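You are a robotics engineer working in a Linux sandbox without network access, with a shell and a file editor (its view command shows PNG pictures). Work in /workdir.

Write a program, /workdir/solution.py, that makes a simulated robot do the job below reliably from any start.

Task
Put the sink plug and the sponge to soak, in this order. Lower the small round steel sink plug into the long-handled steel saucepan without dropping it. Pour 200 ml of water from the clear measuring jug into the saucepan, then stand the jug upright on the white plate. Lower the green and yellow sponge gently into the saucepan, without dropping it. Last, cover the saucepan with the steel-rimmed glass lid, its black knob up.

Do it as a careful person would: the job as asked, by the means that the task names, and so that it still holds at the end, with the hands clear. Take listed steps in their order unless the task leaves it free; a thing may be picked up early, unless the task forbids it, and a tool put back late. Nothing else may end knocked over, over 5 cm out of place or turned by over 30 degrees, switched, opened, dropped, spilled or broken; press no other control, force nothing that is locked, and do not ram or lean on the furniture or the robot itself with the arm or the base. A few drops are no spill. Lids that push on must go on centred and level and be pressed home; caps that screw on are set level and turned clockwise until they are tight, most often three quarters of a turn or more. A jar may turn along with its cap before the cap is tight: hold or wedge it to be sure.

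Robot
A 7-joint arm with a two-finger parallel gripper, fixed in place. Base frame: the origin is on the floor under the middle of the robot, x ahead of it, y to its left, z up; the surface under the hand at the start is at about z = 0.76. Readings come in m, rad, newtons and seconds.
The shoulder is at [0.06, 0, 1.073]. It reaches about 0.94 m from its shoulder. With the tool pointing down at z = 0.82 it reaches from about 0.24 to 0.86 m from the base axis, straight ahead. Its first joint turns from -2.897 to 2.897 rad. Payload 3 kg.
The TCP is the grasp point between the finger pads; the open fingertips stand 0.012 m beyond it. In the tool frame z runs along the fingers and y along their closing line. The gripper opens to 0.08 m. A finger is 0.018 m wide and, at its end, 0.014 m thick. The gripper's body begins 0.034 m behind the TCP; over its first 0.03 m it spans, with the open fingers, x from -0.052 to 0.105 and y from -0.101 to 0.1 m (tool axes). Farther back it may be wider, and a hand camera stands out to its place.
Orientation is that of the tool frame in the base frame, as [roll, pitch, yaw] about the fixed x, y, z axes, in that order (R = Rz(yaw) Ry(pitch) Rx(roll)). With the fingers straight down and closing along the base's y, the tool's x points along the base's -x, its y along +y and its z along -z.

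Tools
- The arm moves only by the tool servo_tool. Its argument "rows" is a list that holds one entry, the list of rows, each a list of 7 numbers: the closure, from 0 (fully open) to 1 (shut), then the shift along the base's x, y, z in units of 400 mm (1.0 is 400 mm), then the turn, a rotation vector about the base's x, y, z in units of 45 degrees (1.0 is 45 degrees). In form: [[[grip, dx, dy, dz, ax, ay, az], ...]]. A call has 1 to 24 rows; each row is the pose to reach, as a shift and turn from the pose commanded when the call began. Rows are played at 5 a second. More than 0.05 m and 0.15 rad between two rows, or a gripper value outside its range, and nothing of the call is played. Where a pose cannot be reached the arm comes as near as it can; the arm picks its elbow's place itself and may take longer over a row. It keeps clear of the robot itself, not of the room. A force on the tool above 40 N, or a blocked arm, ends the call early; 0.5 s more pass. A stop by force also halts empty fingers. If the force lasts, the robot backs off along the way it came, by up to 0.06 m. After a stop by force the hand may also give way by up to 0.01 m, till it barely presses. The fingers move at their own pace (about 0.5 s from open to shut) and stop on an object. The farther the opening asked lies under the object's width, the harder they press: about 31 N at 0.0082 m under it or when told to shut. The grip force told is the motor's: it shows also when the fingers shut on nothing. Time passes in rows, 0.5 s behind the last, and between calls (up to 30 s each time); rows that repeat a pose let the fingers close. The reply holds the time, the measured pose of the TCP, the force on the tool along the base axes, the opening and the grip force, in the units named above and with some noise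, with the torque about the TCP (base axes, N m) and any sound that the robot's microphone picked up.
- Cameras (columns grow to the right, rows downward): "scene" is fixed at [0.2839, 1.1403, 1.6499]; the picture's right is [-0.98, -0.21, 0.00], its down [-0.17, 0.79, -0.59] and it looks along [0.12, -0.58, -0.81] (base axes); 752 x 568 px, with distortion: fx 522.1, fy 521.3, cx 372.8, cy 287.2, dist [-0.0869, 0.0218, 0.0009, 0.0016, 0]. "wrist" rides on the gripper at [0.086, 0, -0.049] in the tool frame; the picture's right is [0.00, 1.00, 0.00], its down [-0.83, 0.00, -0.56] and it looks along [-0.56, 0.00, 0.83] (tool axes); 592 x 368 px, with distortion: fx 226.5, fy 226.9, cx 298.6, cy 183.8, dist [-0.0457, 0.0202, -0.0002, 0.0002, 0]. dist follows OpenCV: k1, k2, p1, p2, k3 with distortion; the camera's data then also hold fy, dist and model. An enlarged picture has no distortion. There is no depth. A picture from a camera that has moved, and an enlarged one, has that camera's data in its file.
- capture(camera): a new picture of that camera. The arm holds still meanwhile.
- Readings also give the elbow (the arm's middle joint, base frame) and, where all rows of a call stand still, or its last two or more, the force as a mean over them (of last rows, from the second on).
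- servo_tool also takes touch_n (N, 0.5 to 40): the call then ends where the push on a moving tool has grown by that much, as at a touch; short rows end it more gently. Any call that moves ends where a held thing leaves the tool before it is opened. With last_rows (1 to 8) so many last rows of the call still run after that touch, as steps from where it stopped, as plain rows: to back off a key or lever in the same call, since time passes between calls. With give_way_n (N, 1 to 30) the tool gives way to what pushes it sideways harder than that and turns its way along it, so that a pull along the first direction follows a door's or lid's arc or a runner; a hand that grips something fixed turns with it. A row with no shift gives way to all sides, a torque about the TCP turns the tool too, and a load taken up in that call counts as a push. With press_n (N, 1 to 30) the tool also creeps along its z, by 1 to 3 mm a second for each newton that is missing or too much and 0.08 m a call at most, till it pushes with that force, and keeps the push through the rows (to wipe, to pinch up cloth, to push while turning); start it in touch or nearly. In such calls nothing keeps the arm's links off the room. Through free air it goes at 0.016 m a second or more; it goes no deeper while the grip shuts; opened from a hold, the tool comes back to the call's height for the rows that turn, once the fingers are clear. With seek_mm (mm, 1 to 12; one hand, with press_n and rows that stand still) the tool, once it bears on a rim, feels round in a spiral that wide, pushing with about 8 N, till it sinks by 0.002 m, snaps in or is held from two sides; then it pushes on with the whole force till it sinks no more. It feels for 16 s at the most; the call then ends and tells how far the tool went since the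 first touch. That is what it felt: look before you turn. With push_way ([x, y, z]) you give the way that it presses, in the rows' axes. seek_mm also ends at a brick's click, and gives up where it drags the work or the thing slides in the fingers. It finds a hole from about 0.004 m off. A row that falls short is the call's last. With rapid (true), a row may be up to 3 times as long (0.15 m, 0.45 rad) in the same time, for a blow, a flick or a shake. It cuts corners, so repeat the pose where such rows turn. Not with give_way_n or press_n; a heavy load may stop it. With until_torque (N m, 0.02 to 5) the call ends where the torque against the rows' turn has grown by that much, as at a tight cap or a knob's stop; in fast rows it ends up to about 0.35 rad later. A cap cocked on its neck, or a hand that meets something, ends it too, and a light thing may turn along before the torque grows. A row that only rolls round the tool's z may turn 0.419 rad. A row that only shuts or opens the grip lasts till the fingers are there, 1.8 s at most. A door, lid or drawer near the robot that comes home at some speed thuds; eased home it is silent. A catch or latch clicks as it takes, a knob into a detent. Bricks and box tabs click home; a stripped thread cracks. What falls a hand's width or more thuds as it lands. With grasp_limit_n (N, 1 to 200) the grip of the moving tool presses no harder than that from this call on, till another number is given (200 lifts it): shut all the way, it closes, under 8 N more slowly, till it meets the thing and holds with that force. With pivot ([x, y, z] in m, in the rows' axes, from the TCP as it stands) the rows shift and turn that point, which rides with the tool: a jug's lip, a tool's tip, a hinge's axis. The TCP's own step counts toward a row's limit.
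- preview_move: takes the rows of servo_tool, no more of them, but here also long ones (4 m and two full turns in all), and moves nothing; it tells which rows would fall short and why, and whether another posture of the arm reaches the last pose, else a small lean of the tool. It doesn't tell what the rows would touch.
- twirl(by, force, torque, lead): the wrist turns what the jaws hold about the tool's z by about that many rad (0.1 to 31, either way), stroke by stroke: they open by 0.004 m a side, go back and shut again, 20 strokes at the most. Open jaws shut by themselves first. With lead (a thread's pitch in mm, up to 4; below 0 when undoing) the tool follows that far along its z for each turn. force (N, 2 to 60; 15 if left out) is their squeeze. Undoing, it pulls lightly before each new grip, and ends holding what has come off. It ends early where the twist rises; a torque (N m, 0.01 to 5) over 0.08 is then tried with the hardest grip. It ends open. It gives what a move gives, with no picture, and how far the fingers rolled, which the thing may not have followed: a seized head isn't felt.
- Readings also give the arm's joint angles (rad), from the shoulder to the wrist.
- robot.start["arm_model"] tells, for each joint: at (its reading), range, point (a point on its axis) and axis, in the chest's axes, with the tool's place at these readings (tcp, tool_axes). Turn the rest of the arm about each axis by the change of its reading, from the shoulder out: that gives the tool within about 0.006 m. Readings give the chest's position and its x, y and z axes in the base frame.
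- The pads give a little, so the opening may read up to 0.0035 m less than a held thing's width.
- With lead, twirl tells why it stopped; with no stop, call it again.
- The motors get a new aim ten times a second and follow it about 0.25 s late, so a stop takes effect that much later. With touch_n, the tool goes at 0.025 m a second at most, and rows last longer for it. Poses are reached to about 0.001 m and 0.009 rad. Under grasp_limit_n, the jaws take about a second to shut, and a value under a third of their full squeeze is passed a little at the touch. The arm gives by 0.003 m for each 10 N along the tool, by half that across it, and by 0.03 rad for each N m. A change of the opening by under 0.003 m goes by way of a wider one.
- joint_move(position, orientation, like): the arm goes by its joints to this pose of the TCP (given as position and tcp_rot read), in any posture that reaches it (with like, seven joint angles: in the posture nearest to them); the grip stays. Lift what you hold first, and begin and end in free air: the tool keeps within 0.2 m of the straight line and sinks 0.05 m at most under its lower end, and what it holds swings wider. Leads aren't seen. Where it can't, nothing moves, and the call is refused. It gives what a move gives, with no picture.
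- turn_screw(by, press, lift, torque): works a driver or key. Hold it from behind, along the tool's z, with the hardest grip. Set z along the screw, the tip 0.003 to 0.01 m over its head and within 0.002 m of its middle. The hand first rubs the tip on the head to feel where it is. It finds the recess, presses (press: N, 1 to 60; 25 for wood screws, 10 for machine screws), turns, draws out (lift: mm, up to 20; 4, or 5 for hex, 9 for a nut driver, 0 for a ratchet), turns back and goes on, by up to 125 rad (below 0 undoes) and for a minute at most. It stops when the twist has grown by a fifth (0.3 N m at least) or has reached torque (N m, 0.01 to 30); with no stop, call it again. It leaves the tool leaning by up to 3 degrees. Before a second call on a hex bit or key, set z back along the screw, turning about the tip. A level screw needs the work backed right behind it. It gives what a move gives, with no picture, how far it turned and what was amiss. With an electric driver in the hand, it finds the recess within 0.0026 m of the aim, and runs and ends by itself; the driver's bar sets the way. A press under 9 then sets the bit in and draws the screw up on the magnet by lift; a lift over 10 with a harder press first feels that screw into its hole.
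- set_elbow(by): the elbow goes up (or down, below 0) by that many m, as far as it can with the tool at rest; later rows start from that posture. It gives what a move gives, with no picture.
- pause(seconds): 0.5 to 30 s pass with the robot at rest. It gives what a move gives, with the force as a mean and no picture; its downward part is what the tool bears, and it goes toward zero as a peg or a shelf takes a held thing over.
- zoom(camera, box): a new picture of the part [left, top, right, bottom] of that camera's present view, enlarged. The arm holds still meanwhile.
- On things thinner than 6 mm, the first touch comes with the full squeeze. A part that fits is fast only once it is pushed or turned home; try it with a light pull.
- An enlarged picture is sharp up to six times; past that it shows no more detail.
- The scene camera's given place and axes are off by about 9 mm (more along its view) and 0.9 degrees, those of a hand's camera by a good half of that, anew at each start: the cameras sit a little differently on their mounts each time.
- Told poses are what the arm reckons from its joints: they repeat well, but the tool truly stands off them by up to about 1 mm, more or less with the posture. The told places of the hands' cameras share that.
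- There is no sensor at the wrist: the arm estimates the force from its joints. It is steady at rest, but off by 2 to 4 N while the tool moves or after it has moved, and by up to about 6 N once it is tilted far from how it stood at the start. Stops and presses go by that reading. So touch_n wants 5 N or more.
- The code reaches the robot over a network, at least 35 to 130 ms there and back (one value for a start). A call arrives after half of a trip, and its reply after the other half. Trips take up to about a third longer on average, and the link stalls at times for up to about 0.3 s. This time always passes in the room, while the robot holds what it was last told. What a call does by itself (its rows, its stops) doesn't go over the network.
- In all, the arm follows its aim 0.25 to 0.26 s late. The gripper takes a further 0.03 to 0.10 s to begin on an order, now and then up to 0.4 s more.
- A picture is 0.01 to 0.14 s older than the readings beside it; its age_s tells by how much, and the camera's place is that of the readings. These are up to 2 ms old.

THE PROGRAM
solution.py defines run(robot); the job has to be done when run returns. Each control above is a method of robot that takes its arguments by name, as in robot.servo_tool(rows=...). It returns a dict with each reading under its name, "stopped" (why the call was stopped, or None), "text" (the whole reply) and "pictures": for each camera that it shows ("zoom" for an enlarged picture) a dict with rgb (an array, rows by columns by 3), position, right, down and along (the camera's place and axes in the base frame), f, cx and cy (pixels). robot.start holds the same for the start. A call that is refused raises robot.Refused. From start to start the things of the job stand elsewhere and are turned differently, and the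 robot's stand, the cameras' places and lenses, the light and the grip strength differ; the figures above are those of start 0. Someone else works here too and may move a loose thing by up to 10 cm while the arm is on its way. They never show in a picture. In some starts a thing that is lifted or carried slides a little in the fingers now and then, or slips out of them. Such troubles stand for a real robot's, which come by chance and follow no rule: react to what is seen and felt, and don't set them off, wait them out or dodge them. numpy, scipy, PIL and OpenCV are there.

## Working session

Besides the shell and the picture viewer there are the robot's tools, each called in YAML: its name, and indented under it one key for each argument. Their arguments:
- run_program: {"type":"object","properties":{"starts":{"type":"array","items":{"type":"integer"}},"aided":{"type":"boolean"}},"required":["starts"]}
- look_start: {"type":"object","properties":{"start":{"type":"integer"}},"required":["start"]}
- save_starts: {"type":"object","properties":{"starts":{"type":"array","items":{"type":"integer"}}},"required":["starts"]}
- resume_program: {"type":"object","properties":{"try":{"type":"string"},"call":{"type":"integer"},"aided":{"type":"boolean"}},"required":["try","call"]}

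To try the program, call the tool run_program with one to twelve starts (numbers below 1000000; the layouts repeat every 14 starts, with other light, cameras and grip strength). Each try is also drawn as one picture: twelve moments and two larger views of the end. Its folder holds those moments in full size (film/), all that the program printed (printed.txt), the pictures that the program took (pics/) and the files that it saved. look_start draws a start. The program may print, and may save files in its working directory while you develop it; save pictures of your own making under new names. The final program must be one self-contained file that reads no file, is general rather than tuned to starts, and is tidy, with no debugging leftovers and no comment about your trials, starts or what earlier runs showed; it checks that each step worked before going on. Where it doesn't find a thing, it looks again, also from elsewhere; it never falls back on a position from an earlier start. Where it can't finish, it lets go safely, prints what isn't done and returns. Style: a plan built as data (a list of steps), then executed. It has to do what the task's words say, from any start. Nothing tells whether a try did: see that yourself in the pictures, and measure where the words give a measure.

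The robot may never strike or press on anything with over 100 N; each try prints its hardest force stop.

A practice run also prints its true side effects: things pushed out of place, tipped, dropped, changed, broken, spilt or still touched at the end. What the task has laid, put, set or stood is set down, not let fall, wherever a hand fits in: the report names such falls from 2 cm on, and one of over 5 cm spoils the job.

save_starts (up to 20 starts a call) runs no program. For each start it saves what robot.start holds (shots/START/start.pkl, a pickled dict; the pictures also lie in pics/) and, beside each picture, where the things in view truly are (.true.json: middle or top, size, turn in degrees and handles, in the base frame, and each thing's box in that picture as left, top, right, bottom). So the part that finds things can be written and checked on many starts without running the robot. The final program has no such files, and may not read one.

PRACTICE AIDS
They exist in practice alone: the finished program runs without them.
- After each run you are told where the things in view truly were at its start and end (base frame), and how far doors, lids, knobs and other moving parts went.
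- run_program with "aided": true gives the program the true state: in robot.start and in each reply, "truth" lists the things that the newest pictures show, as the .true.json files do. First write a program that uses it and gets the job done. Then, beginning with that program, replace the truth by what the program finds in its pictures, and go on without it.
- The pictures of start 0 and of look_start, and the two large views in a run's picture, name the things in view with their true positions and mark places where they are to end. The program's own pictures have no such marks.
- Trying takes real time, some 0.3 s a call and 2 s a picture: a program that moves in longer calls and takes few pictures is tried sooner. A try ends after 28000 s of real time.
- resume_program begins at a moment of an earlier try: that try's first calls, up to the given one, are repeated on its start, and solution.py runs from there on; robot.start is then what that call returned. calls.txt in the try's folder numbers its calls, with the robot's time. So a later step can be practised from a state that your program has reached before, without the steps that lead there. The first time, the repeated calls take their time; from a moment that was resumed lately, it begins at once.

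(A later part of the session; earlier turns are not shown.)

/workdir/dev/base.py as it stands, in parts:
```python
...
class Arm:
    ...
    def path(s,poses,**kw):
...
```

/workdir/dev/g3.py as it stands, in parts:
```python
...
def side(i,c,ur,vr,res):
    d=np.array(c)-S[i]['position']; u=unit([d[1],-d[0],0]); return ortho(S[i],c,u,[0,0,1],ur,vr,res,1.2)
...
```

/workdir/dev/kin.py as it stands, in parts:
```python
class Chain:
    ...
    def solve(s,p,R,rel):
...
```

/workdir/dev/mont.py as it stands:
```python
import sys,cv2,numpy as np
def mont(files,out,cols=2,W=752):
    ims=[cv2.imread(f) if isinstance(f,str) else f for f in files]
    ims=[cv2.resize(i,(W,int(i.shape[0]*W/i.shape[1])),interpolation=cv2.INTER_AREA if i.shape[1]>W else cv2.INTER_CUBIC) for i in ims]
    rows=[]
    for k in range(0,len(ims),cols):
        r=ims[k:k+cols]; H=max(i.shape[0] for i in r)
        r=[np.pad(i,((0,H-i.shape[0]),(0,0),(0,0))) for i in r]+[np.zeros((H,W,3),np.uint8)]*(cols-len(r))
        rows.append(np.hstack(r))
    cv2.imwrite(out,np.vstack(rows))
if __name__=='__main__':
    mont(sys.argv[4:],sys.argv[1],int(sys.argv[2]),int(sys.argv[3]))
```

View /workdir/view/a.png

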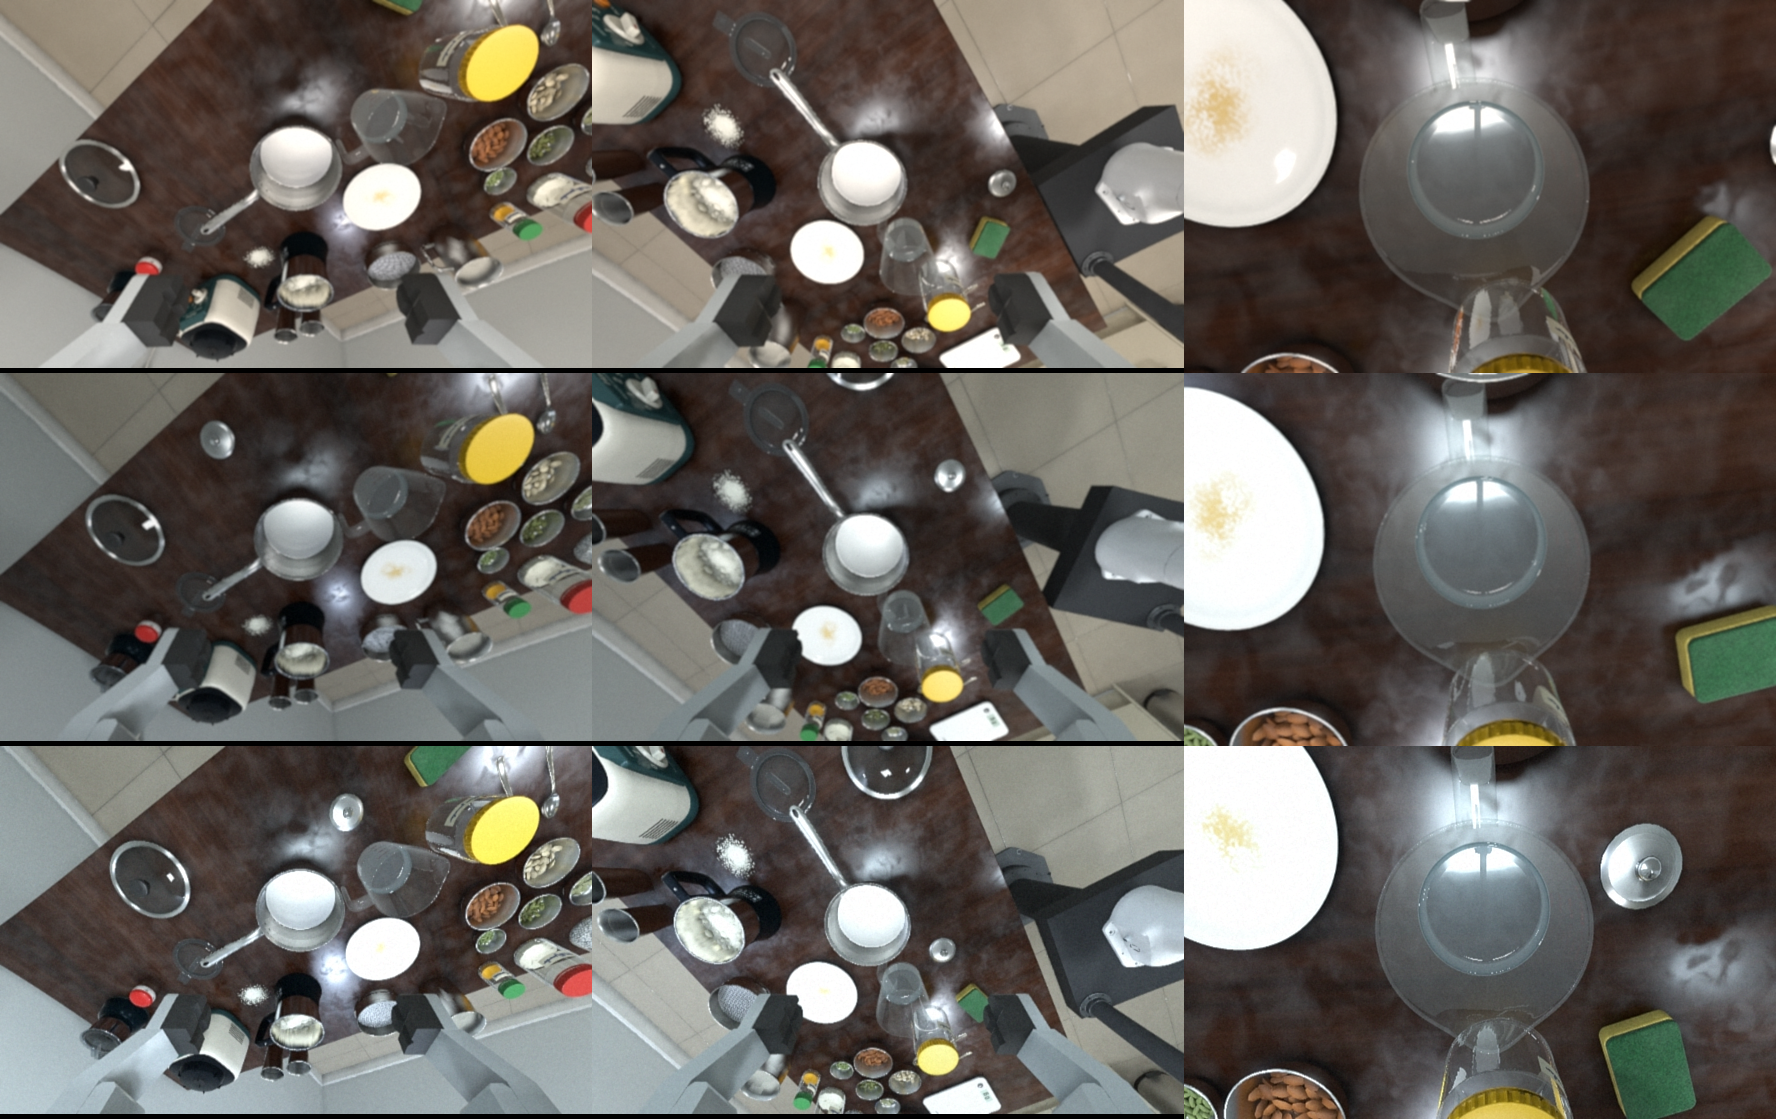

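```bash
mkdir -p /workdir/src && cd /workdir && cat > src/a_geometry.py <<'E'
"""Soak the plug and the sponge: plug into the saucepan, 200 ml of water, jug onto the plate, sponge in, lid on.

Poses are 4 x 4 matrices in the base frame; lengths are in metres and angles in radians.
"""
import itertools
from dataclasses import dataclass

import cv2
import numpy as np
from scipy.ndimage import map_coordinates, maximum_filter
from scipy.optimize import brentq, least_squares
from scipy.spatial.transform import Rotation

TABLE = 0.76
DEG = np.pi / 180
X, Y, Z = np.eye(3)


# ---------------------------------------------------------------- geometry

def shift(*offset):
    pose = np.eye(4)
    pose[:3, 3] = np.ravel(offset)
    return pose


def turn(vector):
    pose = np.eye(4)
    pose[:3, :3] = cv2.Rodrigues(np.asarray(vector, float))[0]
    return pose


def rotvec(rotation):
    return Rotation.from_matrix(rotation).as_rotvec()


def standing(xy, yaw=0.0, z=TABLE):
    return shift(xy[0], xy[1], z) @ turn(yaw * Z)


def place(pose):
    return pose[..., :3, 3]


def yaw_of(pose):
    return np.arctan2(pose[1, 0], pose[0, 0])


def heading(angle):
    return np.stack([np.cos(angle), np.sin(angle), np.zeros_like(angle)], -1)


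def carry(pose, points):
    """Points of a body in the base frame, for one pose or a stack of poses."""
    return points @ np.swapaxes(pose[..., :3, :3], -1, -2) + pose[..., None, :3, 3]


def gap(first, second):
    """The distance and the angle between two poses."""
    return (np.linalg.norm(place(first) - place(second)),
            np.linalg.norm(rotvec(first[:3, :3].T @ second[:3, :3])))


def blend(first, second, share):
    pose = first @ turn(share * rotvec(first[:3, :3].T @ second[:3, :3]))
    return shift(share * (place(second) - place(first))) @ pose


def circle(radius, height, first=0.0, last=360.0, count=49):
    return radius * heading(np.linspace(first, last, count) * DEG) + height * Z


def polyline(corners, pieces):
    corners = np.array(corners, float)
    at = np.linspace(0, len(corners) - 1, pieces * (len(corners) - 1) + 1)
    return np.stack([np.interp(at, range(len(corners)), column) for column in corners.T], -1)


def lattice(*values):
    return np.array(list(itertools.product(*values)), float)


E
cat > src/b_things.py <<'E'
# ---------------------------------------------------------------- the things, each in its own frame
# The origin is the middle of the foot; x points to the handle, or along the sponge.

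@dataclass
class Edge:
    """A line that shows in pictures: a 'step' is brighter on its left, a 'ridge' on it, 'any' on either side."""
    points: np.ndarray
    kind: str = "step"
    channel: str = "light"
    contrast: float = 0.3


@dataclass
class Shape:
    """Edges that look the same from all sides, those that do not, and coloured rings (colour, radii, height)."""
    radius: float
    height: float
    rings: tuple = ()
    marks: tuple = ()
    patches: tuple = ()


def faint(points, kind):
    return Edge(points, kind, contrast=0.08)


def both_sides(corners, pieces):
    left = polyline(corners, pieces)
    return left[::-1], left * [1, -1, 1]


PAN_RIM = 0.0925
JUG_RIM = 0.145
JUG_LIP = np.array([-0.071, 0.0, JUG_RIM])
JUG_FLOOR = 0.0035
JUG_HANDLE = [(0.062, 0.011, 0.135), (0.082, 0.011, 0.135), (0.097, 0.011, 0.12)]

SHAPES = {
    "saucepan": Shape(
        0.09, PAN_RIM, [Edge(circle(0.0893, PAN_RIM))],
        [Edge(side) for side in both_sides([(0.12, 0.009, 0.08), (0.235, 0.012, 0.092)], 16)],
        [("pale", 0.0, 0.08, PAN_RIM)]),
    "plate": Shape(
        0.095, 0.02, [Edge(circle(0.0945, 0.019))], patches=[("white", 0.04, 0.088, 0.019)]),
    "lid": Shape(
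        0.09, 0.058, [Edge(circle(0.09, 0.01)), Edge(circle(0.079, 0.012)[::-1])],
        patches=[("dark", 0.0, 0.017, 0.055)]),
    "plug": Shape(
        0.034, 0.027, [Edge(circle(0.034, 0.0035, count=25))],
        patches=[("pale", 0.012, 0.03, 0.005), ("dark", 0.04, 0.05, 0.0)]),
    "sponge": Shape(
        0.054, 0.032,
        marks=[Edge(polyline([(x, y, 0.032) for x, y in (
            (0.045, 0.03), (-0.045, 0.03), (-0.045, -0.03), (0.045, -0.03), (0.045, 0.03))], 8),
            channel="green", contrast=0.2)],
        patches=[("green", 0.0, 0.05, 0.032)]),
    "jug": Shape(
        0.06, JUG_RIM, [faint(circle(0.0588, JUG_RIM), "ridge"), faint(circle(0.05, 0.001), "step")],
        [faint(side, "any") for side in both_sides(JUG_HANDLE, 4)]),
    "jar": Shape(
        0.052, 0.141, [Edge(circle(0.0465, 0.14), channel="yellow")], patches=[("yellow", 0.0, 0.047, 0.138)]),
    "grinder": Shape(
        0.07, 0.147, [Edge(circle(0.068, 0.147))], patches=[("pale", 0.0, 0.06, 0.147)]),
}


E
cat > src/c_vision.py <<'E'
# ---------------------------------------------------------------- pictures

class Shot:
    """A picture, its camera (with the mounting error, shared by all its pictures) and what hides parts of it."""

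    def __init__(self, picture, error):
        self.picture, self.error = picture, error
        self.rgb = cv2.GaussianBlur(picture["rgb"].astype(np.float32), (0, 0), 0.8) + 8
        red, green, blue = np.moveaxis(np.log(self.rgb), -1, 0)
        self.channels = {"light": (green + blue) / 2, "green": green - red, "yellow": green - blue}
        self.clear = np.ones(red.shape, np.float32)
        self.axes = np.column_stack([picture["right"], picture["down"], picture["along"]])

    def project(self, points):
        picture = self.picture
        local = ((points - picture["position"]) @ self.axes - self.error[:3]) @ turn(self.error[3:])[:3, :3]
        depth = np.maximum(local[..., 2], 0.005)
        x, y = np.clip(local[..., 0] / depth, -3, 3), np.clip(local[..., 1] / depth, -3, 3)
        k1, k2, p1, p2, _ = picture.get("dist", np.zeros(5))
        r2 = x * x + y * y
        swell = 1 + k1 * r2 + k2 * r2 * r2
        x, y = (x * swell + 2 * p1 * x * y + p2 * (r2 + 2 * x * x),
                y * swell + 2 * p2 * x * y + p1 * (r2 + 2 * y * y))
        return np.stack([picture["cx"] + picture["f"] * x, picture["cy"] + picture.get("fy", picture["f"]) * y], -1)

    def hide(self, points):
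        cv2.fillConvexPoly(self.clear, cv2.convexHull(np.round(self.project(points)).astype(np.int32)), 0)

    def colour(self, name):
        """How well each pixel has this colour, from 0 to 1; brightness counts against the brown table."""
        light, green, yellow = self.channels.values()
        brown = (green < -0.12) & (yellow < 0.3)
        light = light - (np.median(light[brown]) if brown.mean() > 0.03 else np.percentile(light, 10))
        grey = np.clip(2 - 6 * np.hypot(green, yellow), 0, 1)
        measure = {"pale": grey * (light - 0.3) / 0.5, "white": grey * (light - 0.8) / 0.7,
                   "dark": (1.0 - light) / 0.5, "green": np.minimum(green - 0.15, yellow) / 0.15,
                   "yellow": np.minimum(yellow - 0.45, green + 0.4) / 0.2}[name]
        return np.clip(measure, 0, 1)

    def response(self, edge, pose, offsets):
        """Contrast across each piece of an edge at these pixel offsets, with its places, normals and visibility."""
        ends = self.project(carry(pose, edge.points))
        middle, along = (ends[..., 1:, :] + ends[..., :-1, :]) / 2, np.diff(ends, axis=-2)
        normal = along[..., ::-1] * [-1, 1] / (np.linalg.norm(along, axis=-1, keepdims=True) + 1e-9)

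        def across(extra):
            at = middle[..., None, :] + (offsets + extra)[:, None] * normal[..., None, :]
            return np.mean([sample(self.channels[edge.channel], at + share * along[..., None, :])
                            for share in (-0.375, -0.125, 0.125, 0.375)], 0)

        if edge.kind == "ridge":
            contrast = 2 * across(0.0) - across(-2.5) - across(2.5)
        else:
            contrast = across(-1.2) - across(1.2)
        seen = sample(self.clear, middle, "constant") > 0.99
        return (abs(contrast) if edge.kind == "any" else contrast) / edge.contrast, middle, normal, seen


def sample(image, pixels, mode="nearest"):
    return map_coordinates(image, [pixels[..., 1], pixels[..., 0]], order=1, mode=mode)


def support(shots, edges, poses, slack=0.7):
    """The share of these edges that the pictures bear out, at one pose or at each of a stack."""
    found = visible = 0
    for shot, edge in itertools.product(shots, edges):
        contrast, _, _, seen = shot.response(edge, poses, np.array([-slack, 0, slack]))
        found = found + (np.tanh(contrast.max(-1)) * seen).sum(-1)
        visible = visible + seen.sum(-1)
    return found / np.maximum(visible, 0.4 * sum(len(edge.points) for edge in edges))


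def likeness(shot, shape, grid):
    """For each place of a square grid on the table: the evidence that the thing stands there, and its weight."""
    cell = grid[0, 1, 0] - grid[0, 0, 0]
    span = np.arange(-round(0.1 / cell), round(0.1 / cell) + 1) * cell
    spoke = span + 1j * span[:, None]
    radius, outward = abs(spoke), np.exp(1j * np.angle(spoke))

    def from_above(height, *images):
        pixels = shot.project(grid + height * Z).astype(np.float32)
        return [cv2.remap(image, pixels, None, cv2.INTER_LINEAR) for image in (shot.clear, *images)]

    def gather(image, kernel):
        return cv2.filter2D(image.astype(np.float32), -1, kernel.astype(np.float32), borderType=cv2.BORDER_CONSTANT)

    evidence, weight = [], []
    for ring in shape.rings:
        clear, image = from_above(ring.points[0, 2], shot.channels[ring.channel])
        dy, dx = np.gradient(cv2.GaussianBlur(image, (0, 0), 0.8))
        if ring.kind == "ridge":
            (dxy, dxx), dyy = np.gradient(dx), np.gradient(dy, axis=0)
            field, wanted = dyy - dxx - 2j * dxy, outward ** 2
        else:
            field, wanted = -dx - 1j * dy, outward * np.sign(ring.points[1, 1])
        field = field / np.hypot(abs(field), 0.25 * ring.contrast) * clear
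        band = np.exp(-((radius - np.hypot(*ring.points[0, :2])) / cell) ** 2)
        band /= band.sum()
        evidence.append(sum(gather(part(field ** power), band * part(wanted ** power)) / 2
                            for part in (np.real, np.imag) for power in (1, 3)))
        weight.append(gather(clear, band))
    for colour, inner, outer, height in shape.patches:
        clear, image = from_above(height, shot.colour(colour))
        band = (radius >= inner) & (radius <= outer)
        evidence.append(gather(image * clear, 0.5 * band / band.sum()))
        weight.append(gather(clear, 0.5 * band / band.sum()))
    whole = len(shape.rings) + 0.5 * len(shape.patches)
    return sum(evidence) / whole, sum(weight) / whole


def candidates(shots, shape, around, reach, count=4):
    """The likeliest places for a thing within reach of a point."""
    span = np.arange(-reach - 0.1, reach + 0.1, 0.002)
    grid = around + np.stack([*np.meshgrid(span, span), np.zeros((len(span), len(span)))], -1)
    evidence, weight = np.sum([likeness(shot, shape, grid) for shot in shots], 0)
    score = evidence / np.maximum(weight, 0.3 + 0.3 * len(shots)) * (np.hypot(span, span[:, None]) < reach)
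    peaks = (score == maximum_filter(score, 15)) & (score > max(0.1, 0.6 * score.max()))
    order = np.argsort(-score[peaks])[:count]
    return grid[peaks][order], score[peaks][order]


def trace(shot, edge, pose, width):
    """Where the pieces of an edge really show, within width pixels of where the pose puts them."""
    offsets = np.arange(-width, width + 0.01, 0.5)
    contrast, middle, normal, seen = shot.response(edge, pose, offsets)
    best = (contrast * (1 - 0.4 * (offsets / width) ** 2)).argmax(1)
    inner = np.clip(best, 1, len(offsets) - 2)
    before, peak, after = (contrast[np.arange(len(best)), inner + step] for step in (-1, 0, 1))
    offset = offsets[inner] + 0.5 * np.clip((after - before) / np.maximum(4 * peak - 2 * before - 2 * after, 1e-6), -1, 1)
    return middle + offset[:, None] * normal, normal * (seen * (best == inner) * np.clip(2 * peak - 0.5, 0, 1))[:, None]


def fit(sightings, spread, widths):
    """Find the numbers, each expected within its spread, that lay sightings(numbers) on the edges in the pictures."""
    numbers = np.zeros(len(spread))
    for width in widths:
        traced = [trace(shot, edge, pose, width) for shot, edge, pose in sightings(numbers)]

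        def misses(values):
            parts = [values / spread]
            for (shot, edge, pose), (pixels, normal) in zip(sightings(values), traced):
                ends = shot.project(carry(pose, edge.points))
                parts.append((((ends[1:] + ends[:-1]) / 2 - pixels) * normal).sum(1))
            return np.concatenate(parts)

        numbers = least_squares(misses, numbers, x_scale=spread, loss="soft_l1", f_scale=0.5, max_nfev=12).x
    return numbers


def nudged(pose, numbers):
    return pose @ shift(numbers[:3]) @ turn(numbers[3:])


def settle(shots, edges, pose, widths=(5, 3, 2)):
    """Slide and turn an upright thing until its edges lie on those in the pictures."""
    def moved(numbers):
        return pose @ standing(numbers, numbers[2], 0.0)

    return moved(fit(lambda numbers: itertools.product(shots, edges, [moved(numbers)]),
                     np.array([0.01, 0.01, 0.05]), widths))


def search(shots, name, around, reach):
    """The pose at which the pictures show a thing best, and how well they show it."""
    shape, best = SHAPES[name], (None, 0.0)
    for spot, score in zip(*candidates(shots, shape, around, reach)):
        pose = settle(shots, shape.rings, shift(spot)) if shape.rings else shift(spot)
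        scores = [score]
        if shape.marks:
            turned = np.array([pose @ turn(yaw * DEG * Z) for yaw in np.arange(0, 360, 1.5)])
            pose = turned[support(shots, shape.marks, turned, 1.5).argmax()]
            pose = settle(shots, [*shape.rings, *shape.marks], pose)
        scores += [support(shots, edges, pose) for edges in (shape.rings, shape.marks) if edges]
        if np.mean(scores) > best[1]:
            best = pose, np.mean(scores)
    return best


E
cat > dev/lib.py <<'E'
import glob,pickle,sys,json,time
sys.path.insert(0,'/workdir/dev')
from mont import mont
exec(compile(''.join(open(f).read() for f in sorted(glob.glob('/workdir/src/*.py'))),'solution','exec'))
np.set_printoptions(precision=4,suppress=True,linewidth=170)
NAMES={'saucepan':'saucepan','plate':'side plate','lid':'saucepan lid','plug':'plug','sponge':'sponge','jug':'measuring jug','jar':'storage jar lid'}
def tposes(things):
    T={t['name']:t for t in things}; out={}
    for k,n in NAMES.items():
        if n not in T: continue
        t=T[n]
        if k=='sponge':
            c=np.array(t['corners'])[:,:2]; d=[c[i]-c[0] for i in (1,2,3)]; d.sort(key=np.linalg.norm); yaw=np.arctan2(d[1][1],d[1][0])
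        else: yaw=t['yaw']*DEG
        out[k]=standing(t['centre'],yaw)@shift({'saucepan':-0.083,'jug':-0.0153}.get(k,0),0,0)
    return out
def start_truth(s):
    o={}
    for c in('wrist','scene'): o.update(tposes(json.load(open(f'/workdir/shots/{s}/pics/000_{c}.true.json'))['things']))
    return o
def tool_of(d):
    T=np.eye(4); T[:3,3]=d['tcp']; T[:3,:3]=Rotation.from_euler('xyz',d['rot']).as_matrix(); return T
def fingers_(w):
    return [np.r_[lattice((-.012,.012),(s*(w/2-.001),s*(w/2+.017)),(.014,)),lattice((-.014,.014),(s*(w/2-.001),s*(w/2+.029)),(-.022,-.04))] for s in(1,-1)]
def mk(d,err):
    s=Shot(d,err[d['cam']])
    if d['cam']=='wrist':
        for f in fingers_(d['width']): s.hide(carry(tool_of(d),f))
    return s
def draw(shot,items,scale=2,gain=1.0,crop=None):
    rgb=shot.picture['rgb']*(0.6+0.4*shot.clear[...,None])
    im=cv2.resize(np.clip(rgb[...,::-1]*gain,0,255).astype(np.uint8),None,fx=scale,fy=scale,interpolation=cv2.INTER_CUBIC)
    for pts in items:
        for u,v in shot.project(pts): cv2.circle(im,(int(((u+.5)*scale-.5)*16),int(((v+.5)*scale-.5)*16)),16,(0,255,0),-1,cv2.LINE_AA,4)
    if crop is not None:
        uv=shot.project(np.concatenate(items))*scale; c=(uv.min(0)+uv.max(0))/2; h=int((uv.max(0)-uv.min(0)).max()*crop)
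        im=cv2.getRectSubPix(im,(h,h),tuple(map(float,c)))
    return im
def lines(name,pose): return [carry(pose,e.points) for e in [*SHAPES[name].rings,*SHAPES[name].marks]]
E
cat > dev/t1.py <<'E'
from lib import *
for s in range(20):
    st=pickle.load(open(f'shots/{s}/start.pkl','rb')); T=start_truth(s)
    sh=Shot(st['pictures']['scene'],np.zeros(6)); p=sh.picture; mid=p['position']+p['along']*(TABLE-p['position'][2])/p['along'][2]
    t=time.time(); o=[]
    for n in ('saucepan','plate','lid','plug','sponge','jug','jar'):
        pose,q=search([sh],n,mid,0.65)
        o.append(f"{n[:4]} {q:.2f} {1000*gap(pose,T[n])[0] if n in T and pose is not None else -1:4.0f}")
    print(s,' | '.join(o),round(time.time()-t,1),round(np.linalg.norm(mid-place(T['saucepan'])),2))
E
python dev/t1.py
```

```text
0 sauc 0.89   26 | plat 0.76   32 | lid 0.86   24 | plug 0.96   24 | spon 0.83   25 | jug 0.69   29 | jar 0.60   29 4.4 0.1
1 sauc 0.93   15 | plat 0.86   24 | lid 0.73   16 | plug 0.95   18 | spon 0.83   17 | jug 0.68  455 | jar 0.63   10 4.4 0.21
2 sauc 0.90   20 | plat 0.99   20 | lid 0.74   27 | plug 0.95   18 | spon 0.54   18 | jug 0.69   16 | jar 0.65   15 4.6 0.28
3 sauc 0.90   21 | plat 0.98   19 | lid 0.85   28 | plug 0.96   23 | spon 0.82   17 | jug 0.69   19 | jar 0.64   11 3.6 0.18
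4 sauc 0.93   19 | plat 0.98   16 | lid 0.86   24 | plug 0.66  636 | spon 0.82   26 | jug 0.68  324 | jar 0.86   24 3.8 0.1
5 sauc 0.88   13 | plat 0.97    9 | lid 0.82   13 | plug 0.92   11 | spon 0.80    4 | jug 0.55   10 | jar 0.71   14 4.6 0.29
6 sauc 0.91    5 | plat 0.96    7 | lid 0.91    8 | plug 0.95    9 | spon 0.80   12 | jug 0.61  345 | jar 0.51   -1 4.1 0.12
7 sauc 0.86   17 | plat 0.98   10 | lid 0.80   23 | plug 0.94   20 | spon 0.73   14 | jug 0.63  454 | jar 0.71   14 4.3 0.22
8 sauc 0.74   21 | plat 0.91   14 | lid 0.68   34 | plug 0.93   34 | spon 0.75   46 | jug 0.65  332 | jar 0.72   31 4.2 0.16
9 sauc 0.93   15 | plat 0.97   17 | lid 0.89   16 | plug 0.95   15 | spon 0.83   13 | jug 0.70  332 | jar 0.81   -1 4.4 0.22
10 sauc 0.91   12 | plat 0.98    8 | lid 0.93   13 | plug 0.95   15 | spon 0.84   11 | jug 0.71   12 | jar 0.72   -1 3.8 0.17
11 sauc 0.93   15 | plat 0.93   14 | lid 0.86   29 | plug 0.96   18 | spon 0.81   10 | jug 0.69  344 | jar 0.89   -1 4.7 0.13
12 sauc 0.89    3 | plat 0.95    5 | lid 0.85    4 | plug 0.93    6 | spon 0.81    4 | jug 0.71  411 | jar 0.72   -1 4.4 0.16
13 sauc 0.80   18 | plat 0.94   28 | lid 0.73   11 | plug 0.93   15 | spon 0.81   26 | jug 0.69  344 | jar 0.75   46 4.5 0.21
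14 sauc 0.79  272 | plat 0.96    9 | lid 0.91    4 | plug 0.96    8 | spon 0.82    6 | jug 0.73   13 | jar 0.72   22 4.3 0.19
15 sauc 0.92   20 | plat 0.98   20 | lid 0.85   21 | plug 0.97   23 | spon 0.81   21 | jug 0.62  457 | jar 0.71   -1 4.3 0.18
16 sauc 0.79   18 | plat 0.98   18 | lid 0.90   23 | plug 0.95   25 | spon 0.83   22 | jug 0.69   20 | jar 0.73   -1 5.0 0.28
17 sauc 0.90   12 | plat 0.99    4 | lid 0.72   22 | plug 0.95   14 | spon 0.82   13 | jug 0.53   48 | jar 0.83   12 4.2 0.25
18 sauc 0.90   13 | plat 0.99   15 | lid 0.86   12 | plug 0.67   13 | spon 0.81   11 | jug 0.66   13 | jar 0.75    9 4.4 0.17
19 sauc 0.90    6 | plat 0.89    6 | lid 0.91   10 | plug 0.92   12 | spon 0.82   13 | jug 0.67  371 | jar 0.72   -1 4.0 0.08
```

```bash
cd /workdir && cat >> src/c_vision.py <<'E'
def calibrate(errors, views):
    """Correct the cameras' mounting errors till all views (shot, name, pose seen in it) agree; give the poses."""
    names = sorted({name for _, name, _ in views})
    first = {name: pose for _, name, pose in views}
    traced = []
    for shot, name, pose in views:
        pose = standing(place(pose), yaw_of(first[name]))
        traced += [(shot, name, ring, *trace(shot, ring, pose, 3)) for ring in SHAPES[name].rings]
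    spread = np.r_[np.repeat([0.004, 0.007, 0.008, 0.012], 3), [0.1] * 2 * len(names)]

    def adopt(numbers):
        errors["wrist"][:], errors["scene"][:] = numbers[:6], numbers[6:12]
        return {name: shift(*move, 0) @ first[name] for name, move in zip(names, numbers[12:].reshape(-1, 2))}

    def misses(numbers):
        poses, parts = adopt(numbers), [numbers / spread]
        for shot, name, ring, pixels, normal in traced:
            ends = shot.project(carry(poses[name], ring.points))
            parts.append((((ends[1:] + ends[:-1]) / 2 - pixels) * normal).sum(1))
        return np.concatenate(parts)

    rough = least_squares(misses, np.zeros(len(spread)), x_scale=spread, loss="soft_l1").x
    return adopt(least_squares(misses, rough, x_scale=spread, loss="cauchy", f_scale=0.7).x)


E
cat > dev/t2.py <<'E'
from lib import *
out={}
for s in (1,2,3,4,5,6,7,9,10,12,13,14):
    S=pickle.load(open(f'runs/005_start{s}/shots.pkl','rb')); T=start_truth(s)
    for d in S: T.update(tposes(d['truth']))
    err=dict(wrist=np.zeros(6),scene=np.zeros(6)); sh=[mk(d,err) for d in S]; views=[]; t=time.time()
    for i in eval(sys.argv[1]):
        o=[]
        for n in eval(sys.argv[2]):
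            pose,q=search([sh[i]],n,place(T[n]),0.06)
            o.append(f"{n[:4]} {q:.2f} {1000*gap(pose,T[n])[0] if pose is not None else -1:4.0f}")
            if q>0.62: views.append((sh[i],n,pose))
        if s<3: print('   ',i,' | '.join(o))
    t1=time.time(); P=calibrate(err,views)
    print(s,err['wrist']*1000,err['scene']*1000,round(t1-t,1),round(time.time()-t1,1)); print('    ',{n:((place(P[n])-place(T[n]))[:2]*1000).round(1).tolist() for n in P})
    out[s]=(err,P,T)
pickle.dump(out,open('dev/cal.pkl','wb'))
E
sed -i 's/precision=4/precision=2/' dev/lib.py; python dev/t2.py "(0,1,2,4)" "('saucepan','plate','lid','plug','jar')"
```

```text
    0 sauc 0.93   15 | plat 0.86   24 | lid 0.73   16 | plug 0.95   18 | jar 0.63   10
    1 sauc 0.89   23 | plat 0.97   24 | lid 0.68   28 | plug 0.95   17 | jar 0.80   15
    2 sauc 0.87   15 | plat 0.87   21 | lid 0.87   13 | plug 0.95   13 | jar 0.65   21
    4 sauc 0.94   12 | plat 0.97   16 | lid 0.87   14 | plug 0.88   17 | jar 0.57   32
1 [ 5.78 12.32  5.26 -3.   -3.76  7.18] [ 15.39  -4.12   7.29 -11.4  -25.72  13.77] 1.5 1.2
     {'jar': [7.2, -1.1], 'lid': [-3.4, 0.4], 'plate': [-1.4, -3.8], 'plug': [-1.1, 1.4], 'saucepan': [-2.0, -1.0]}
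    0 sauc 0.90   20 | plat 0.99   20 | lid 0.73   27 | plug 0.95   18 | jar 0.71   12
    1 sauc 0.71    4 | plat 0.76    9 | lid 0.66   18 | plug 0.93   15 | jar 0.00   -1
    2 sauc 0.74   11 | plat 0.77    3 | lid 0.73   22 | plug 0.22   42 | jar 0.57    9
    4 sauc 0.87    5 | plat 0.79    8 | lid 0.00   -1 | plug 0.95    1 | jar 0.50    6
2 [ 9.2  -0.76 21.1   2.23 -7.07 12.23] [-13.67   0.15  -4.12  -3.68  -5.17   7.77] 1.6 1.1
     {'jar': [1.7, 11.0], 'lid': [-5.6, -3.4], 'plate': [4.2, -2.3], 'plug': [0.2, 5.7], 'saucepan': [-0.3, -0.2]}
3 [ 0.2  -5.38  2.96  2.41 -6.62 -6.32] [  6.8    2.36   6.7  -11.19  -1.72  -3.62] 1.3 0.8
     {'jar': [2.3, 5.4], 'lid': [-1.5, 0.1], 'plate': [3.0, -4.4], 'plug': [1.9, 1.3], 'saucepan': [0.3, -1.4]}
4 [  2.62   3.05  -4.12  10.05   5.98 -11.06] [-7.69  2.21  3.5  13.95 20.44 -6.6 ] 1.4 0.7
     {'jar': [4.5, -1.7], 'lid': [-1.7, 1.3], 'plate': [0.9, -2.3], 'plug': [-0.3, 0.8], 'saucepan': [-0.0, 0.4]}
5 [ 4.49 10.53  4.74 17.   -4.74 -0.95] [-18.78   6.52  11.66  -0.04  12.17 -10.5 ] 1.5 1.2
     {'jar': [4.1, -5.0], 'lid': [-4.5, 3.1], 'plate': [-1.3, -3.5], 'plug': [0.2, 0.7], 'saucepan': [-0.6, 0.4]}
6 [ 1.29  6.29  3.98 -1.56 -7.56  1.82] [-4.99 -0.26 26.03  4.16 -0.02 -2.57] 1.4 0.4
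     {'lid': [-1.0, 0.3], 'plate': [0.2, -2.3], 'plug': [1.4, 0.9], 'saucepan': [0.5, 0.0]}
7 [ 4.47  2.37 -6.12  5.32 -8.1  -9.59] [  1.88  -4.3   10.17 -12.27  10.98   6.98] 1.1 1.1
     {'jar': [7.4, -3.4], 'lid': [-1.9, 1.3], 'plate': [2.0, -3.4], 'plug': [0.7, 0.7], 'saucepan': [-0.5, -0.1]}
9 [  1.54   7.13  -2.51   9.26 -19.78  -4.52] [ 0.1   9.92 -6.04 -0.03 -8.14 -0.09] 1.4 0.7
     {'jar': [3.8, -4.8], 'lid': [-0.6, 0.2], 'plate': [0.3, -3.5], 'plug': [1.2, 0.2], 'saucepan': [0.7, -0.1]}
10 [ 0.51  2.19  3.54 10.35 -4.39 -2.05] [ 8.19  8.48 24.92  0.46 -9.97 -3.29] 1.7 1.3
     {'jar': [4.8, 1.1], 'lid': [-0.2, 3.9], 'plate': [-2.1, -4.2], 'plug': [2.2, -0.6], 'saucepan': [-0.7, -0.5]}
12 [ 5.38 -2.46  9.97 -5.58 -5.74 -8.94] [ 2.32 -1.76  6.88 -2.76 -0.74 -4.78] 1.2 1.0
     {'jar': [2.6, 2.9], 'lid': [-2.5, 0.8], 'plate': [1.4, -5.6], 'plug': [1.1, -1.1], 'saucepan': [-0.0, -2.0]}
13 [  7.71  -3.49   7.55 -10.03  -8.1   -4.67] [14.71 -9.77 -9.42  4.33 -3.67 -4.19] 1.5 0.9
     {'jar': [2.4, 2.7], 'lid': [-1.7, 1.3], 'plate': [0.1, -2.6], 'plug': [0.0, 1.9], 'saucepan': [-0.6, -0.6]}
14 [  7.96   1.88  -5.17   1.05 -17.55  -7.51] [ 14.79   1.79  17.78  -4.46 -12.5    9.64] 1.6 1.4
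     {'jar': [2.6, -4.5], 'lid': [-4.0, 0.2], 'plate': [0.8, -5.3], 'plug': [-2.5, -0.7], 'saucepan': [-2.0, -1.1]}
```

```bash
cd /workdir && python - <<'E'
import re
p='src/c_vision.py'; s=open(p).read()
s=s.replace('''        red, green, blue = np.moveaxis(np.log(self.rgb), -1, 0)
        self.channels = {"light": (green + blue) / 2, "green": green - red, "yellow": green - blue}
''','''        red, green, blue = np.moveaxis(self.rgb, -1, 0)
        self.channels = {"light": (green + blue) / 2, "green": green - red, "yellow": green - blue}
        self.brightness = cv2.GaussianBlur(self.channels["light"], (0, 0), 2.5)
''')
s=s.replace('''        light, green, yellow = self.channels.values()
''','''        logs = np.moveaxis(np.log(self.rgb), -1, 0)
        light, green, yellow = np.log(self.channels["light"]), logs[1] - logs[0], logs[1] - logs[2]
''')
s=s.replace('''        seen = sample(self.clear, middle, "constant") > 0.99
        return (abs(contrast) if edge.kind == "any" else contrast) / edge.contrast, middle, normal, seen''','''        contrast /= edge.contrast * sample(self.brightness, middle)[..., None]
        seen = sample(self.clear, middle, "constant") > 0.99
        return abs(contrast) if edge.kind == "any" else contrast, middle, normal, seen''')
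s=s.replace('''        clear, image = from_above(ring.points[0, 2], shot.channels[ring.channel])''','''        clear, image, brightness = from_above(ring.points[0, 2], shot.channels[ring.channel], shot.brightness)''')
s=s.replace("0.25 * ring.contrast) * clear","0.25 * ring.contrast * (brightness + 1)) * clear")
open(p,'w').write(s)
E
python dev/t2.py "(0,1,2,4)" "('saucepan','plate','lid','plug','jar')" | grep -v sauc\ 
cat > dev/t3.py <<'E'
from lib import *
C=pickle.load(open('dev/cal.pkl','rb')); ims=[]
for s,i in eval(sys.argv[1]):
    err,P,T=C[s]; S=pickle.load(open(f'runs/005_start{s}/shots.pkl','rb')); sh=mk(S[i],err); P={**T,**P}
    ims.append(draw(sh,sum([lines(n,P[n]) for n in P],[])))
mont(ims,'view/a.png',2,950)
E
rm -f view/a.png; python dev/t3.py "[(2,2),(2,3),(5,2),(5,7)]"
```

```text
1 [  3.33   5.72   3.49 -14.71   0.21   4.02] [ 12.72  -2.39   3.31 -10.23 -23.26  11.54] 2.1 1.0
     {'jar': [0.3, -0.9], 'lid': [-1.8, 0.7], 'plate': [-1.4, -2.3], 'plug': [-0.8, -0.1], 'saucepan': [-1.5, -0.5]}
2 [ 7.31 -0.31 18.09  2.83 -2.12 10.02] [-14.    -0.75 -13.67  -3.65  -4.06   4.08] 1.4 0.5
     {'jar': [1.8, 4.1], 'lid': [-3.9, -2.9], 'plate': [2.7, 0.1], 'plug': [-0.8, 3.3], 'saucepan': [-0.1, 0.8]}
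3 [-1.78 -6.74  0.81 -0.78 -3.14 -5.03] [  4.5    3.63  -0.91 -10.6    1.14  -3.86] 1.5 1.0
     {'jar': [1.6, 0.4], 'lid': [-1.2, -0.3], 'plate': [1.9, -1.6], 'plug': [0.9, 0.5], 'saucepan': [0.4, -0.4]}
4 [  0.25   1.96  -5.77   7.47  10.57 -10.67] [-6.15 -1.98 -3.75  9.45 19.6  -5.22] 1.6 0.9
     {'jar': [0.5, 0.7], 'lid': [-1.6, 1.5], 'plate': [0.0, -0.3], 'plug': [-0.1, 0.7], 'saucepan': [-0.2, 0.9]}
5 [ 3.56  2.5   3.12  0.55 -2.39 -7.5 ] [-7.59  8.08  4.65  1.36  2.28 -9.41] 1.5 0.7
     {'jar': [-0.1, -0.2], 'lid': [-0.6, 2.8], 'plate': [-1.7, -0.3], 'plug': [0.9, 1.0], 'saucepan': [-0.4, 1.3]}
6 [  4.39   3.68   2.74  -6.01 -12.98   2.38] [-0.4   5.99 23.12  9.05 -4.21  1.76] 1.0 1.0
     {'jar': [0.2, 1.3], 'lid': [-1.0, -0.4], 'plate': [0.7, -0.7], 'plug': [0.6, 1.0], 'saucepan': [0.2, 0.6]}
7 [  0.59   1.    -8.81   2.21  -0.85 -10.07] [ 5.77 -1.71  3.64 -9.72  7.41  8.89] 1.5 0.6
     {'jar': [1.4, -0.9], 'lid': [-1.1, 1.5], 'plate': [0.1, -1.5], 'plug': [0.5, 0.2], 'saucepan': [-0.4, 0.5]}
9 [  0.95   2.05  -4.    -0.41 -18.78  -5.03] [  2.78   5.06 -12.84  -4.45  -9.49   0.76] 1.7 0.8
     {'jar': [1.1, -0.1], 'lid': [-0.1, 0.1], 'plate': [0.6, -1.1], 'plug': [0.6, -0.1], 'saucepan': [0.7, 0.4]}
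10 [ 0.73 -1.81  1.39  1.51 -5.37  2.69] [ 1.37 10.4  12.85  1.   -4.71  0.55] 1.5 0.4
     {'jar': [1.8, -0.4], 'lid': [-1.2, 1.8], 'plate': [0.5, -1.2], 'plug': [1.0, 0.1], 'saucepan': [-0.1, 0.2]}
12 [ 4.13 -2.43  8.13 -6.81 -3.52 -6.65] [-1.63 -1.27  2.93 -2.7   3.45 -2.83] 1.4 0.8
     {'jar': [1.3, -0.9], 'lid': [-1.8, 0.0], 'plate': [1.2, -2.5], 'plug': [0.9, -0.7], 'saucepan': [0.1, -0.5]}
13 [ 7.48 -1.73  4.67 -7.   -7.72 -1.69] [  8.64  -3.93 -13.23  10.24   2.92  -1.15] 1.4 1.1
     {'jar': [0.7, 0.8], 'lid': [-1.5, -0.1], 'plate': [0.5, -0.9], 'plug': [-0.5, 0.3], 'saucepan': [-0.3, 0.3]}
14 [  3.71   0.38  -6.96  -2.13 -10.34  -8.07] [ 4.64  4.39 12.3  -2.16 -2.99  8.22] 1.7 0.8
     {'jar': [1.0, -0.1], 'lid': [-3.3, 0.7], 'plate': [-0.2, -2.6], 'plug': [-1.8, -0.1], 'saucepan': [-1.3, -0.4]}
```

View /workdir/view/a.png

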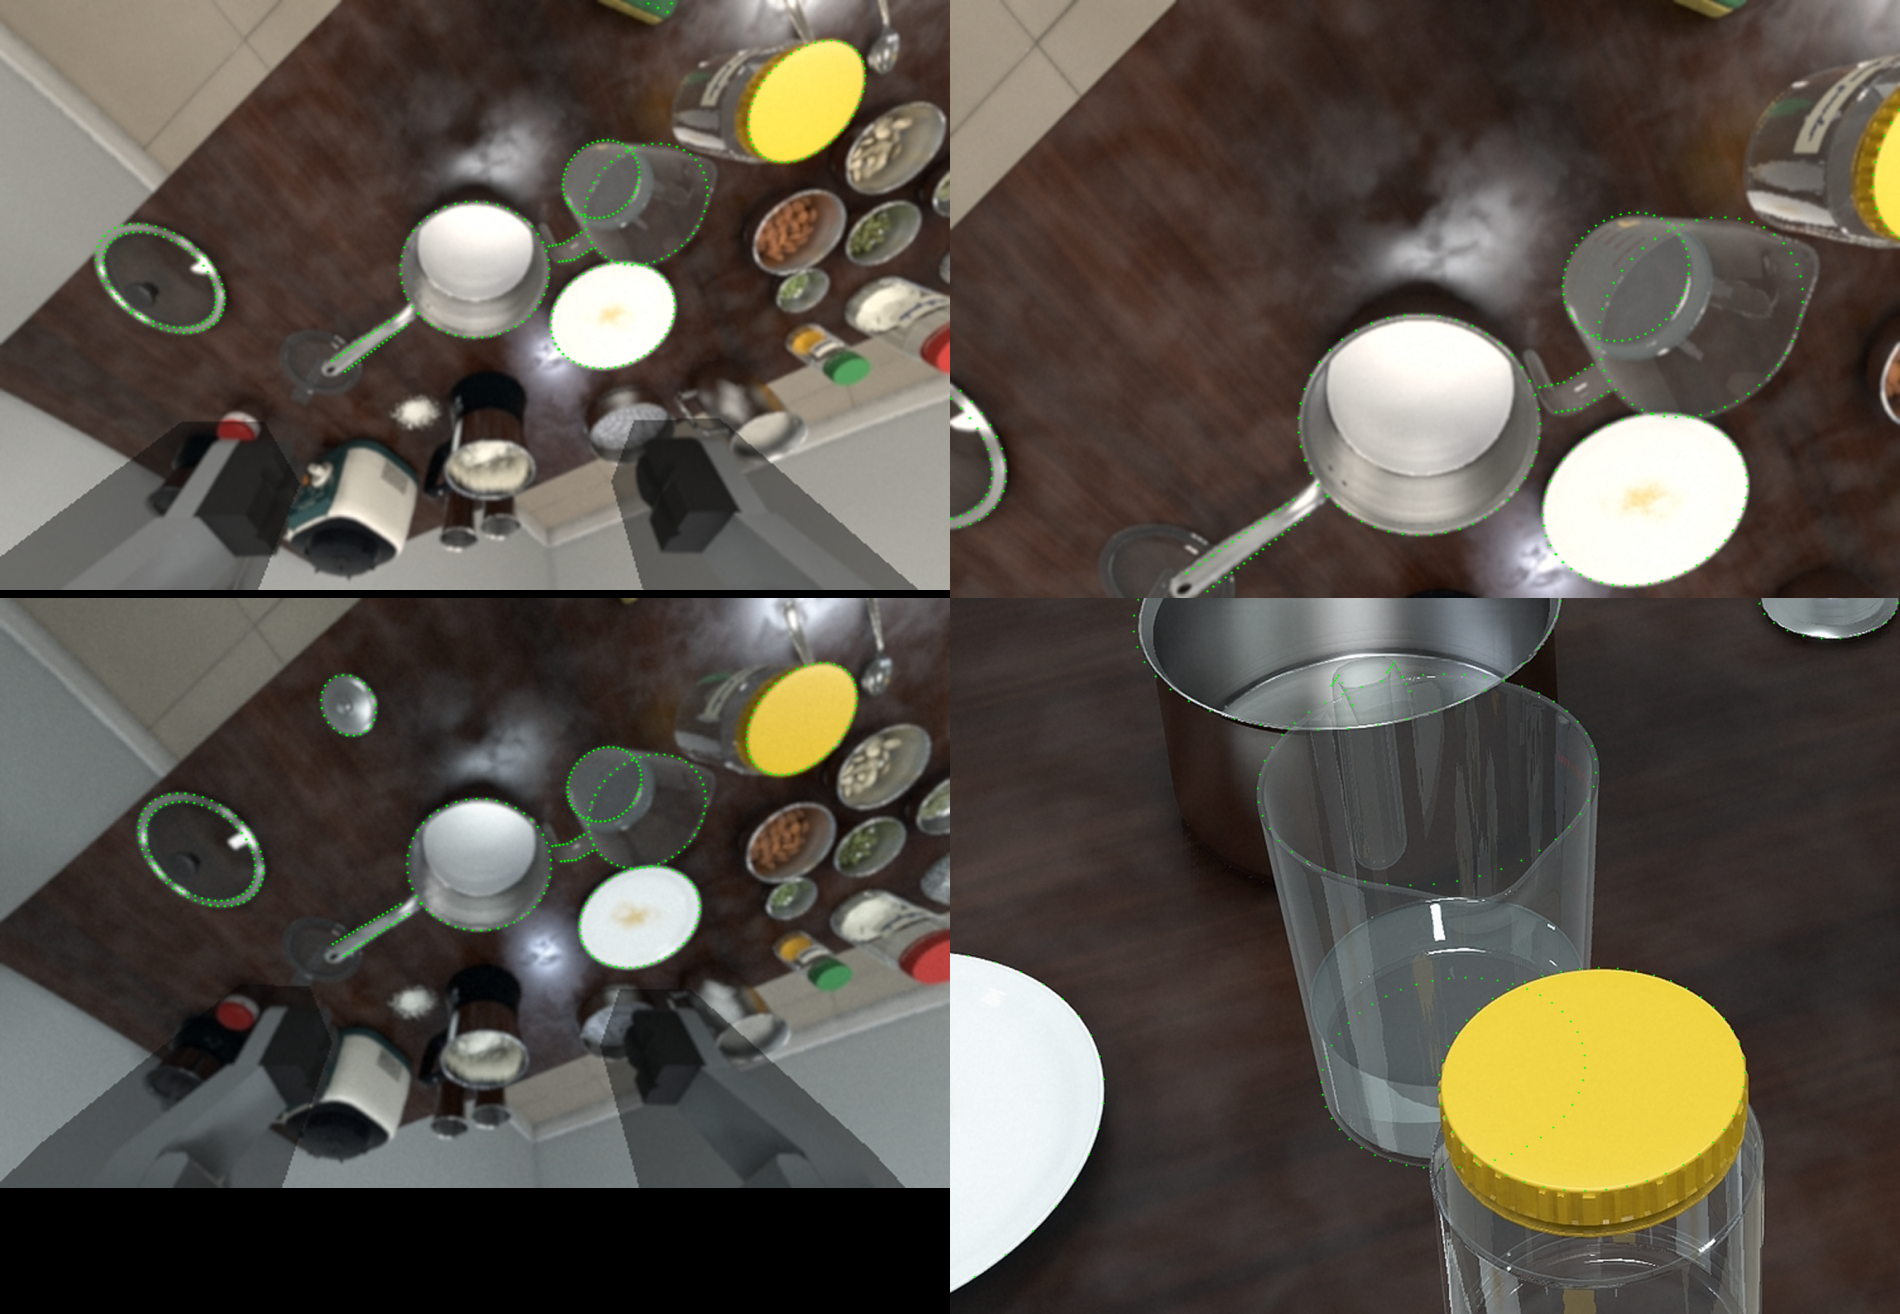

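```bash
cd /workdir && cat > dev/t4.py <<'E'
from lib import *
from scipy.sparse import lil_matrix
C=pickle.load(open('dev/cal.pkl','rb'))
rings=[(n,r) for n in ('saucepan','plate','lid','plug','jar','jug') for r in SHAPES[n].rings]
base=[r.points.copy() for n,r in rings]
data={}
for s in C:
    err,P,T=C[s]; S=pickle.load(open(f'runs/005_start{s}/shots.pkl','rb')); data[s]=[(mk(S[i],err),S[i]['cam']) for i in (0,1,2,3,4,5,7,8,9)]
shape=np.zeros((len(rings),2)); bloom={s:np.zeros(2) for s in C}
def setshape(v):
    for (n,r),b,(dr,dz) in zip(rings,base,v.reshape(-1,2)):
        R=np.hypot(*b[0,:2]); r.points=b*[1+dr/R,1+dr/R,1]+dz*Z
def res(s,obs):
    o=[]
    for sh,cam,n,r,px,nm in obs:
        e=sh.project(carry(C[s][2][n],r.points)); o.append((((e[1:]+e[:-1])/2-px)*nm).sum(1)+(n!='jug')*bloom[s][int(cam=='scene')]*np.linalg.norm(nm,axis=1))
    return np.concatenate(o)
for w in (6,4,3,2,2):
    OBS={s:[(sh,cam,n,r,*trace(sh,r,C[s][2][n],w)) for sh,cam in data[s] for n,r in rings] for s in C}
    OBS={s:[o for o in OBS[s] if abs(o[5]).sum()>5] for s in C}
    for it in range(2):
        H=[];N=shape.size+14*len(C); A=np.zeros((N,N)); b=np.zeros(N)
        for k,s in enumerate(C):
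            err=C[s][0]; x=np.r_[shape.ravel(),err['wrist'],err['scene'],bloom[s]]; m=shape.size
            def f(x):
                setshape(x[:m]); err['wrist'][:]=x[m:m+6]; err['scene'][:]=x[m+6:m+12]; bloom[s][:]=x[-2:]; return res(s,OBS[s])
            J=np.array([f(x+1e-6*e) for e in np.eye(len(x))]); r=f(x); J=((J-r)/1e-6).T; W=1/(1+(r/0.5)**2)
            idx=np.r_[np.arange(m),m+14*k+np.arange(14)]; A[np.ix_(idx,idx)]+=J.T@(J*W[:,None]); b[idx]+=J.T@(r*W)
        d=-np.linalg.solve(A+1e-3*np.eye(N),b); shape+=d[:m].reshape(-1,2); setshape(shape)
        for k,s in enumerate(C):
            e=d[m+14*k:m+14*k+14]; C[s][0]['wrist']+=e[:6]; C[s][0]['scene']+=e[6:12]; bloom[s]+=e[12:]
for n,r in rings: print(n,round(np.hypot(*r.points[0,:2]),4),round(r.points[0,2],4))
for s in C: r=res(s,OBS[s]); print(s,C[s][0]['wrist']*1000,C[s][0]['scene']*1000,bloom[s],np.median(abs(r[r!=0])).round(2))
pickle.dump(C,open('dev/caltrue.pkl','wb'))
ims=[]
for s,i in ((6,2),(6,8),(1,4),(1,8)):
    d=pickle.load(open(f'runs/005_start{s}/shots.pkl','rb'))[i]; ims.append(d['rgb'][230:,(0 if i<8 else 150):(300 if i<8 else 450),::-1].copy())
mont(ims,'view/a.png',2,900)
E
rm -f view/a.png; time python dev/t4.py
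```

```text
saucepan 0.0893 0.0928
plate 0.0947 0.0199
lid 0.0895 0.0102
lid 0.08 0.0101
plug 0.0334 0.0043
jar 0.0466 0.1407
jug 0.0589 0.1448
jug 0.0511 0.0035
1 [ -0.81   5.02   0.75 -17.48   5.26   7.29] [  7.06  -6.57  -2.31 -13.94 -18.22   9.42] [0.5  0.15] 0.39
2 [ 2.1   0.24 15.42  3.5   7.79  3.07] [ -6.86  -4.89 -18.22  -5.43 -10.43  -3.13] [0.54 0.27] 0.26
3 [-4.92 -6.38 -1.   -1.34  2.37 -5.23] [  2.55   1.58  -6.58 -12.04   3.36  -8.12] [0.28 0.28] 0.29
4 [-1.14  2.36 -7.3   8.33 11.83 -9.6 ] [-6.7  -5.65 -6.9   6.72 19.97 -5.51] [0.18 0.22] 0.27
5 [ 0.82  1.85  0.87 -0.57  0.16 -4.83] [-8.83  4.6  -0.03 -0.67  3.73 -8.43] [0.52 0.27] 0.33
6 [ 0.43  6.27  2.39 -1.99 -6.71  1.48] [ 5.48  3.   20.83  6.56 -9.42  2.02] [0.27 0.36] 0.33
7 [ -1.36   1.6  -11.18   3.03   1.4   -6.74] [  4.42  -2.75  -0.59 -10.28   9.01  11.06] [0.31 0.24] 0.26
9 [ -1.32   2.81  -4.95   0.98 -14.92  -5.15] [ -0.89  -0.08 -16.22  -8.15  -6.16  -2.46] [0.2  0.34] 0.3
10 [-0.54 -2.24 -0.83  0.37 -3.35  2.82] [ 4.57  5.28  7.48 -2.22 -6.63  0.55] [0.26 0.2 ] 0.29
12 [ 0.27 -2.4   5.84 -8.17  2.49 -4.44] [-4.97 -4.58 -2.31 -4.95  6.2  -6.81] [0.56 0.03] 0.33
13 [ 3.66 -1.32  3.01 -6.87 -1.85 -1.82] [  8.55  -3.06 -17.67  11.96   1.92  -5.16] [0.4  0.13] 0.27
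14 [-0.1   1.33 -9.76 -2.05 -5.66 -7.42] [ 1.68  3.59  5.89 -3.27 -1.49  6.4 ] [0.54 0.1 ] 0.3
real	0m27.653s
user	0m33.050s
sys	0m1.697s
```

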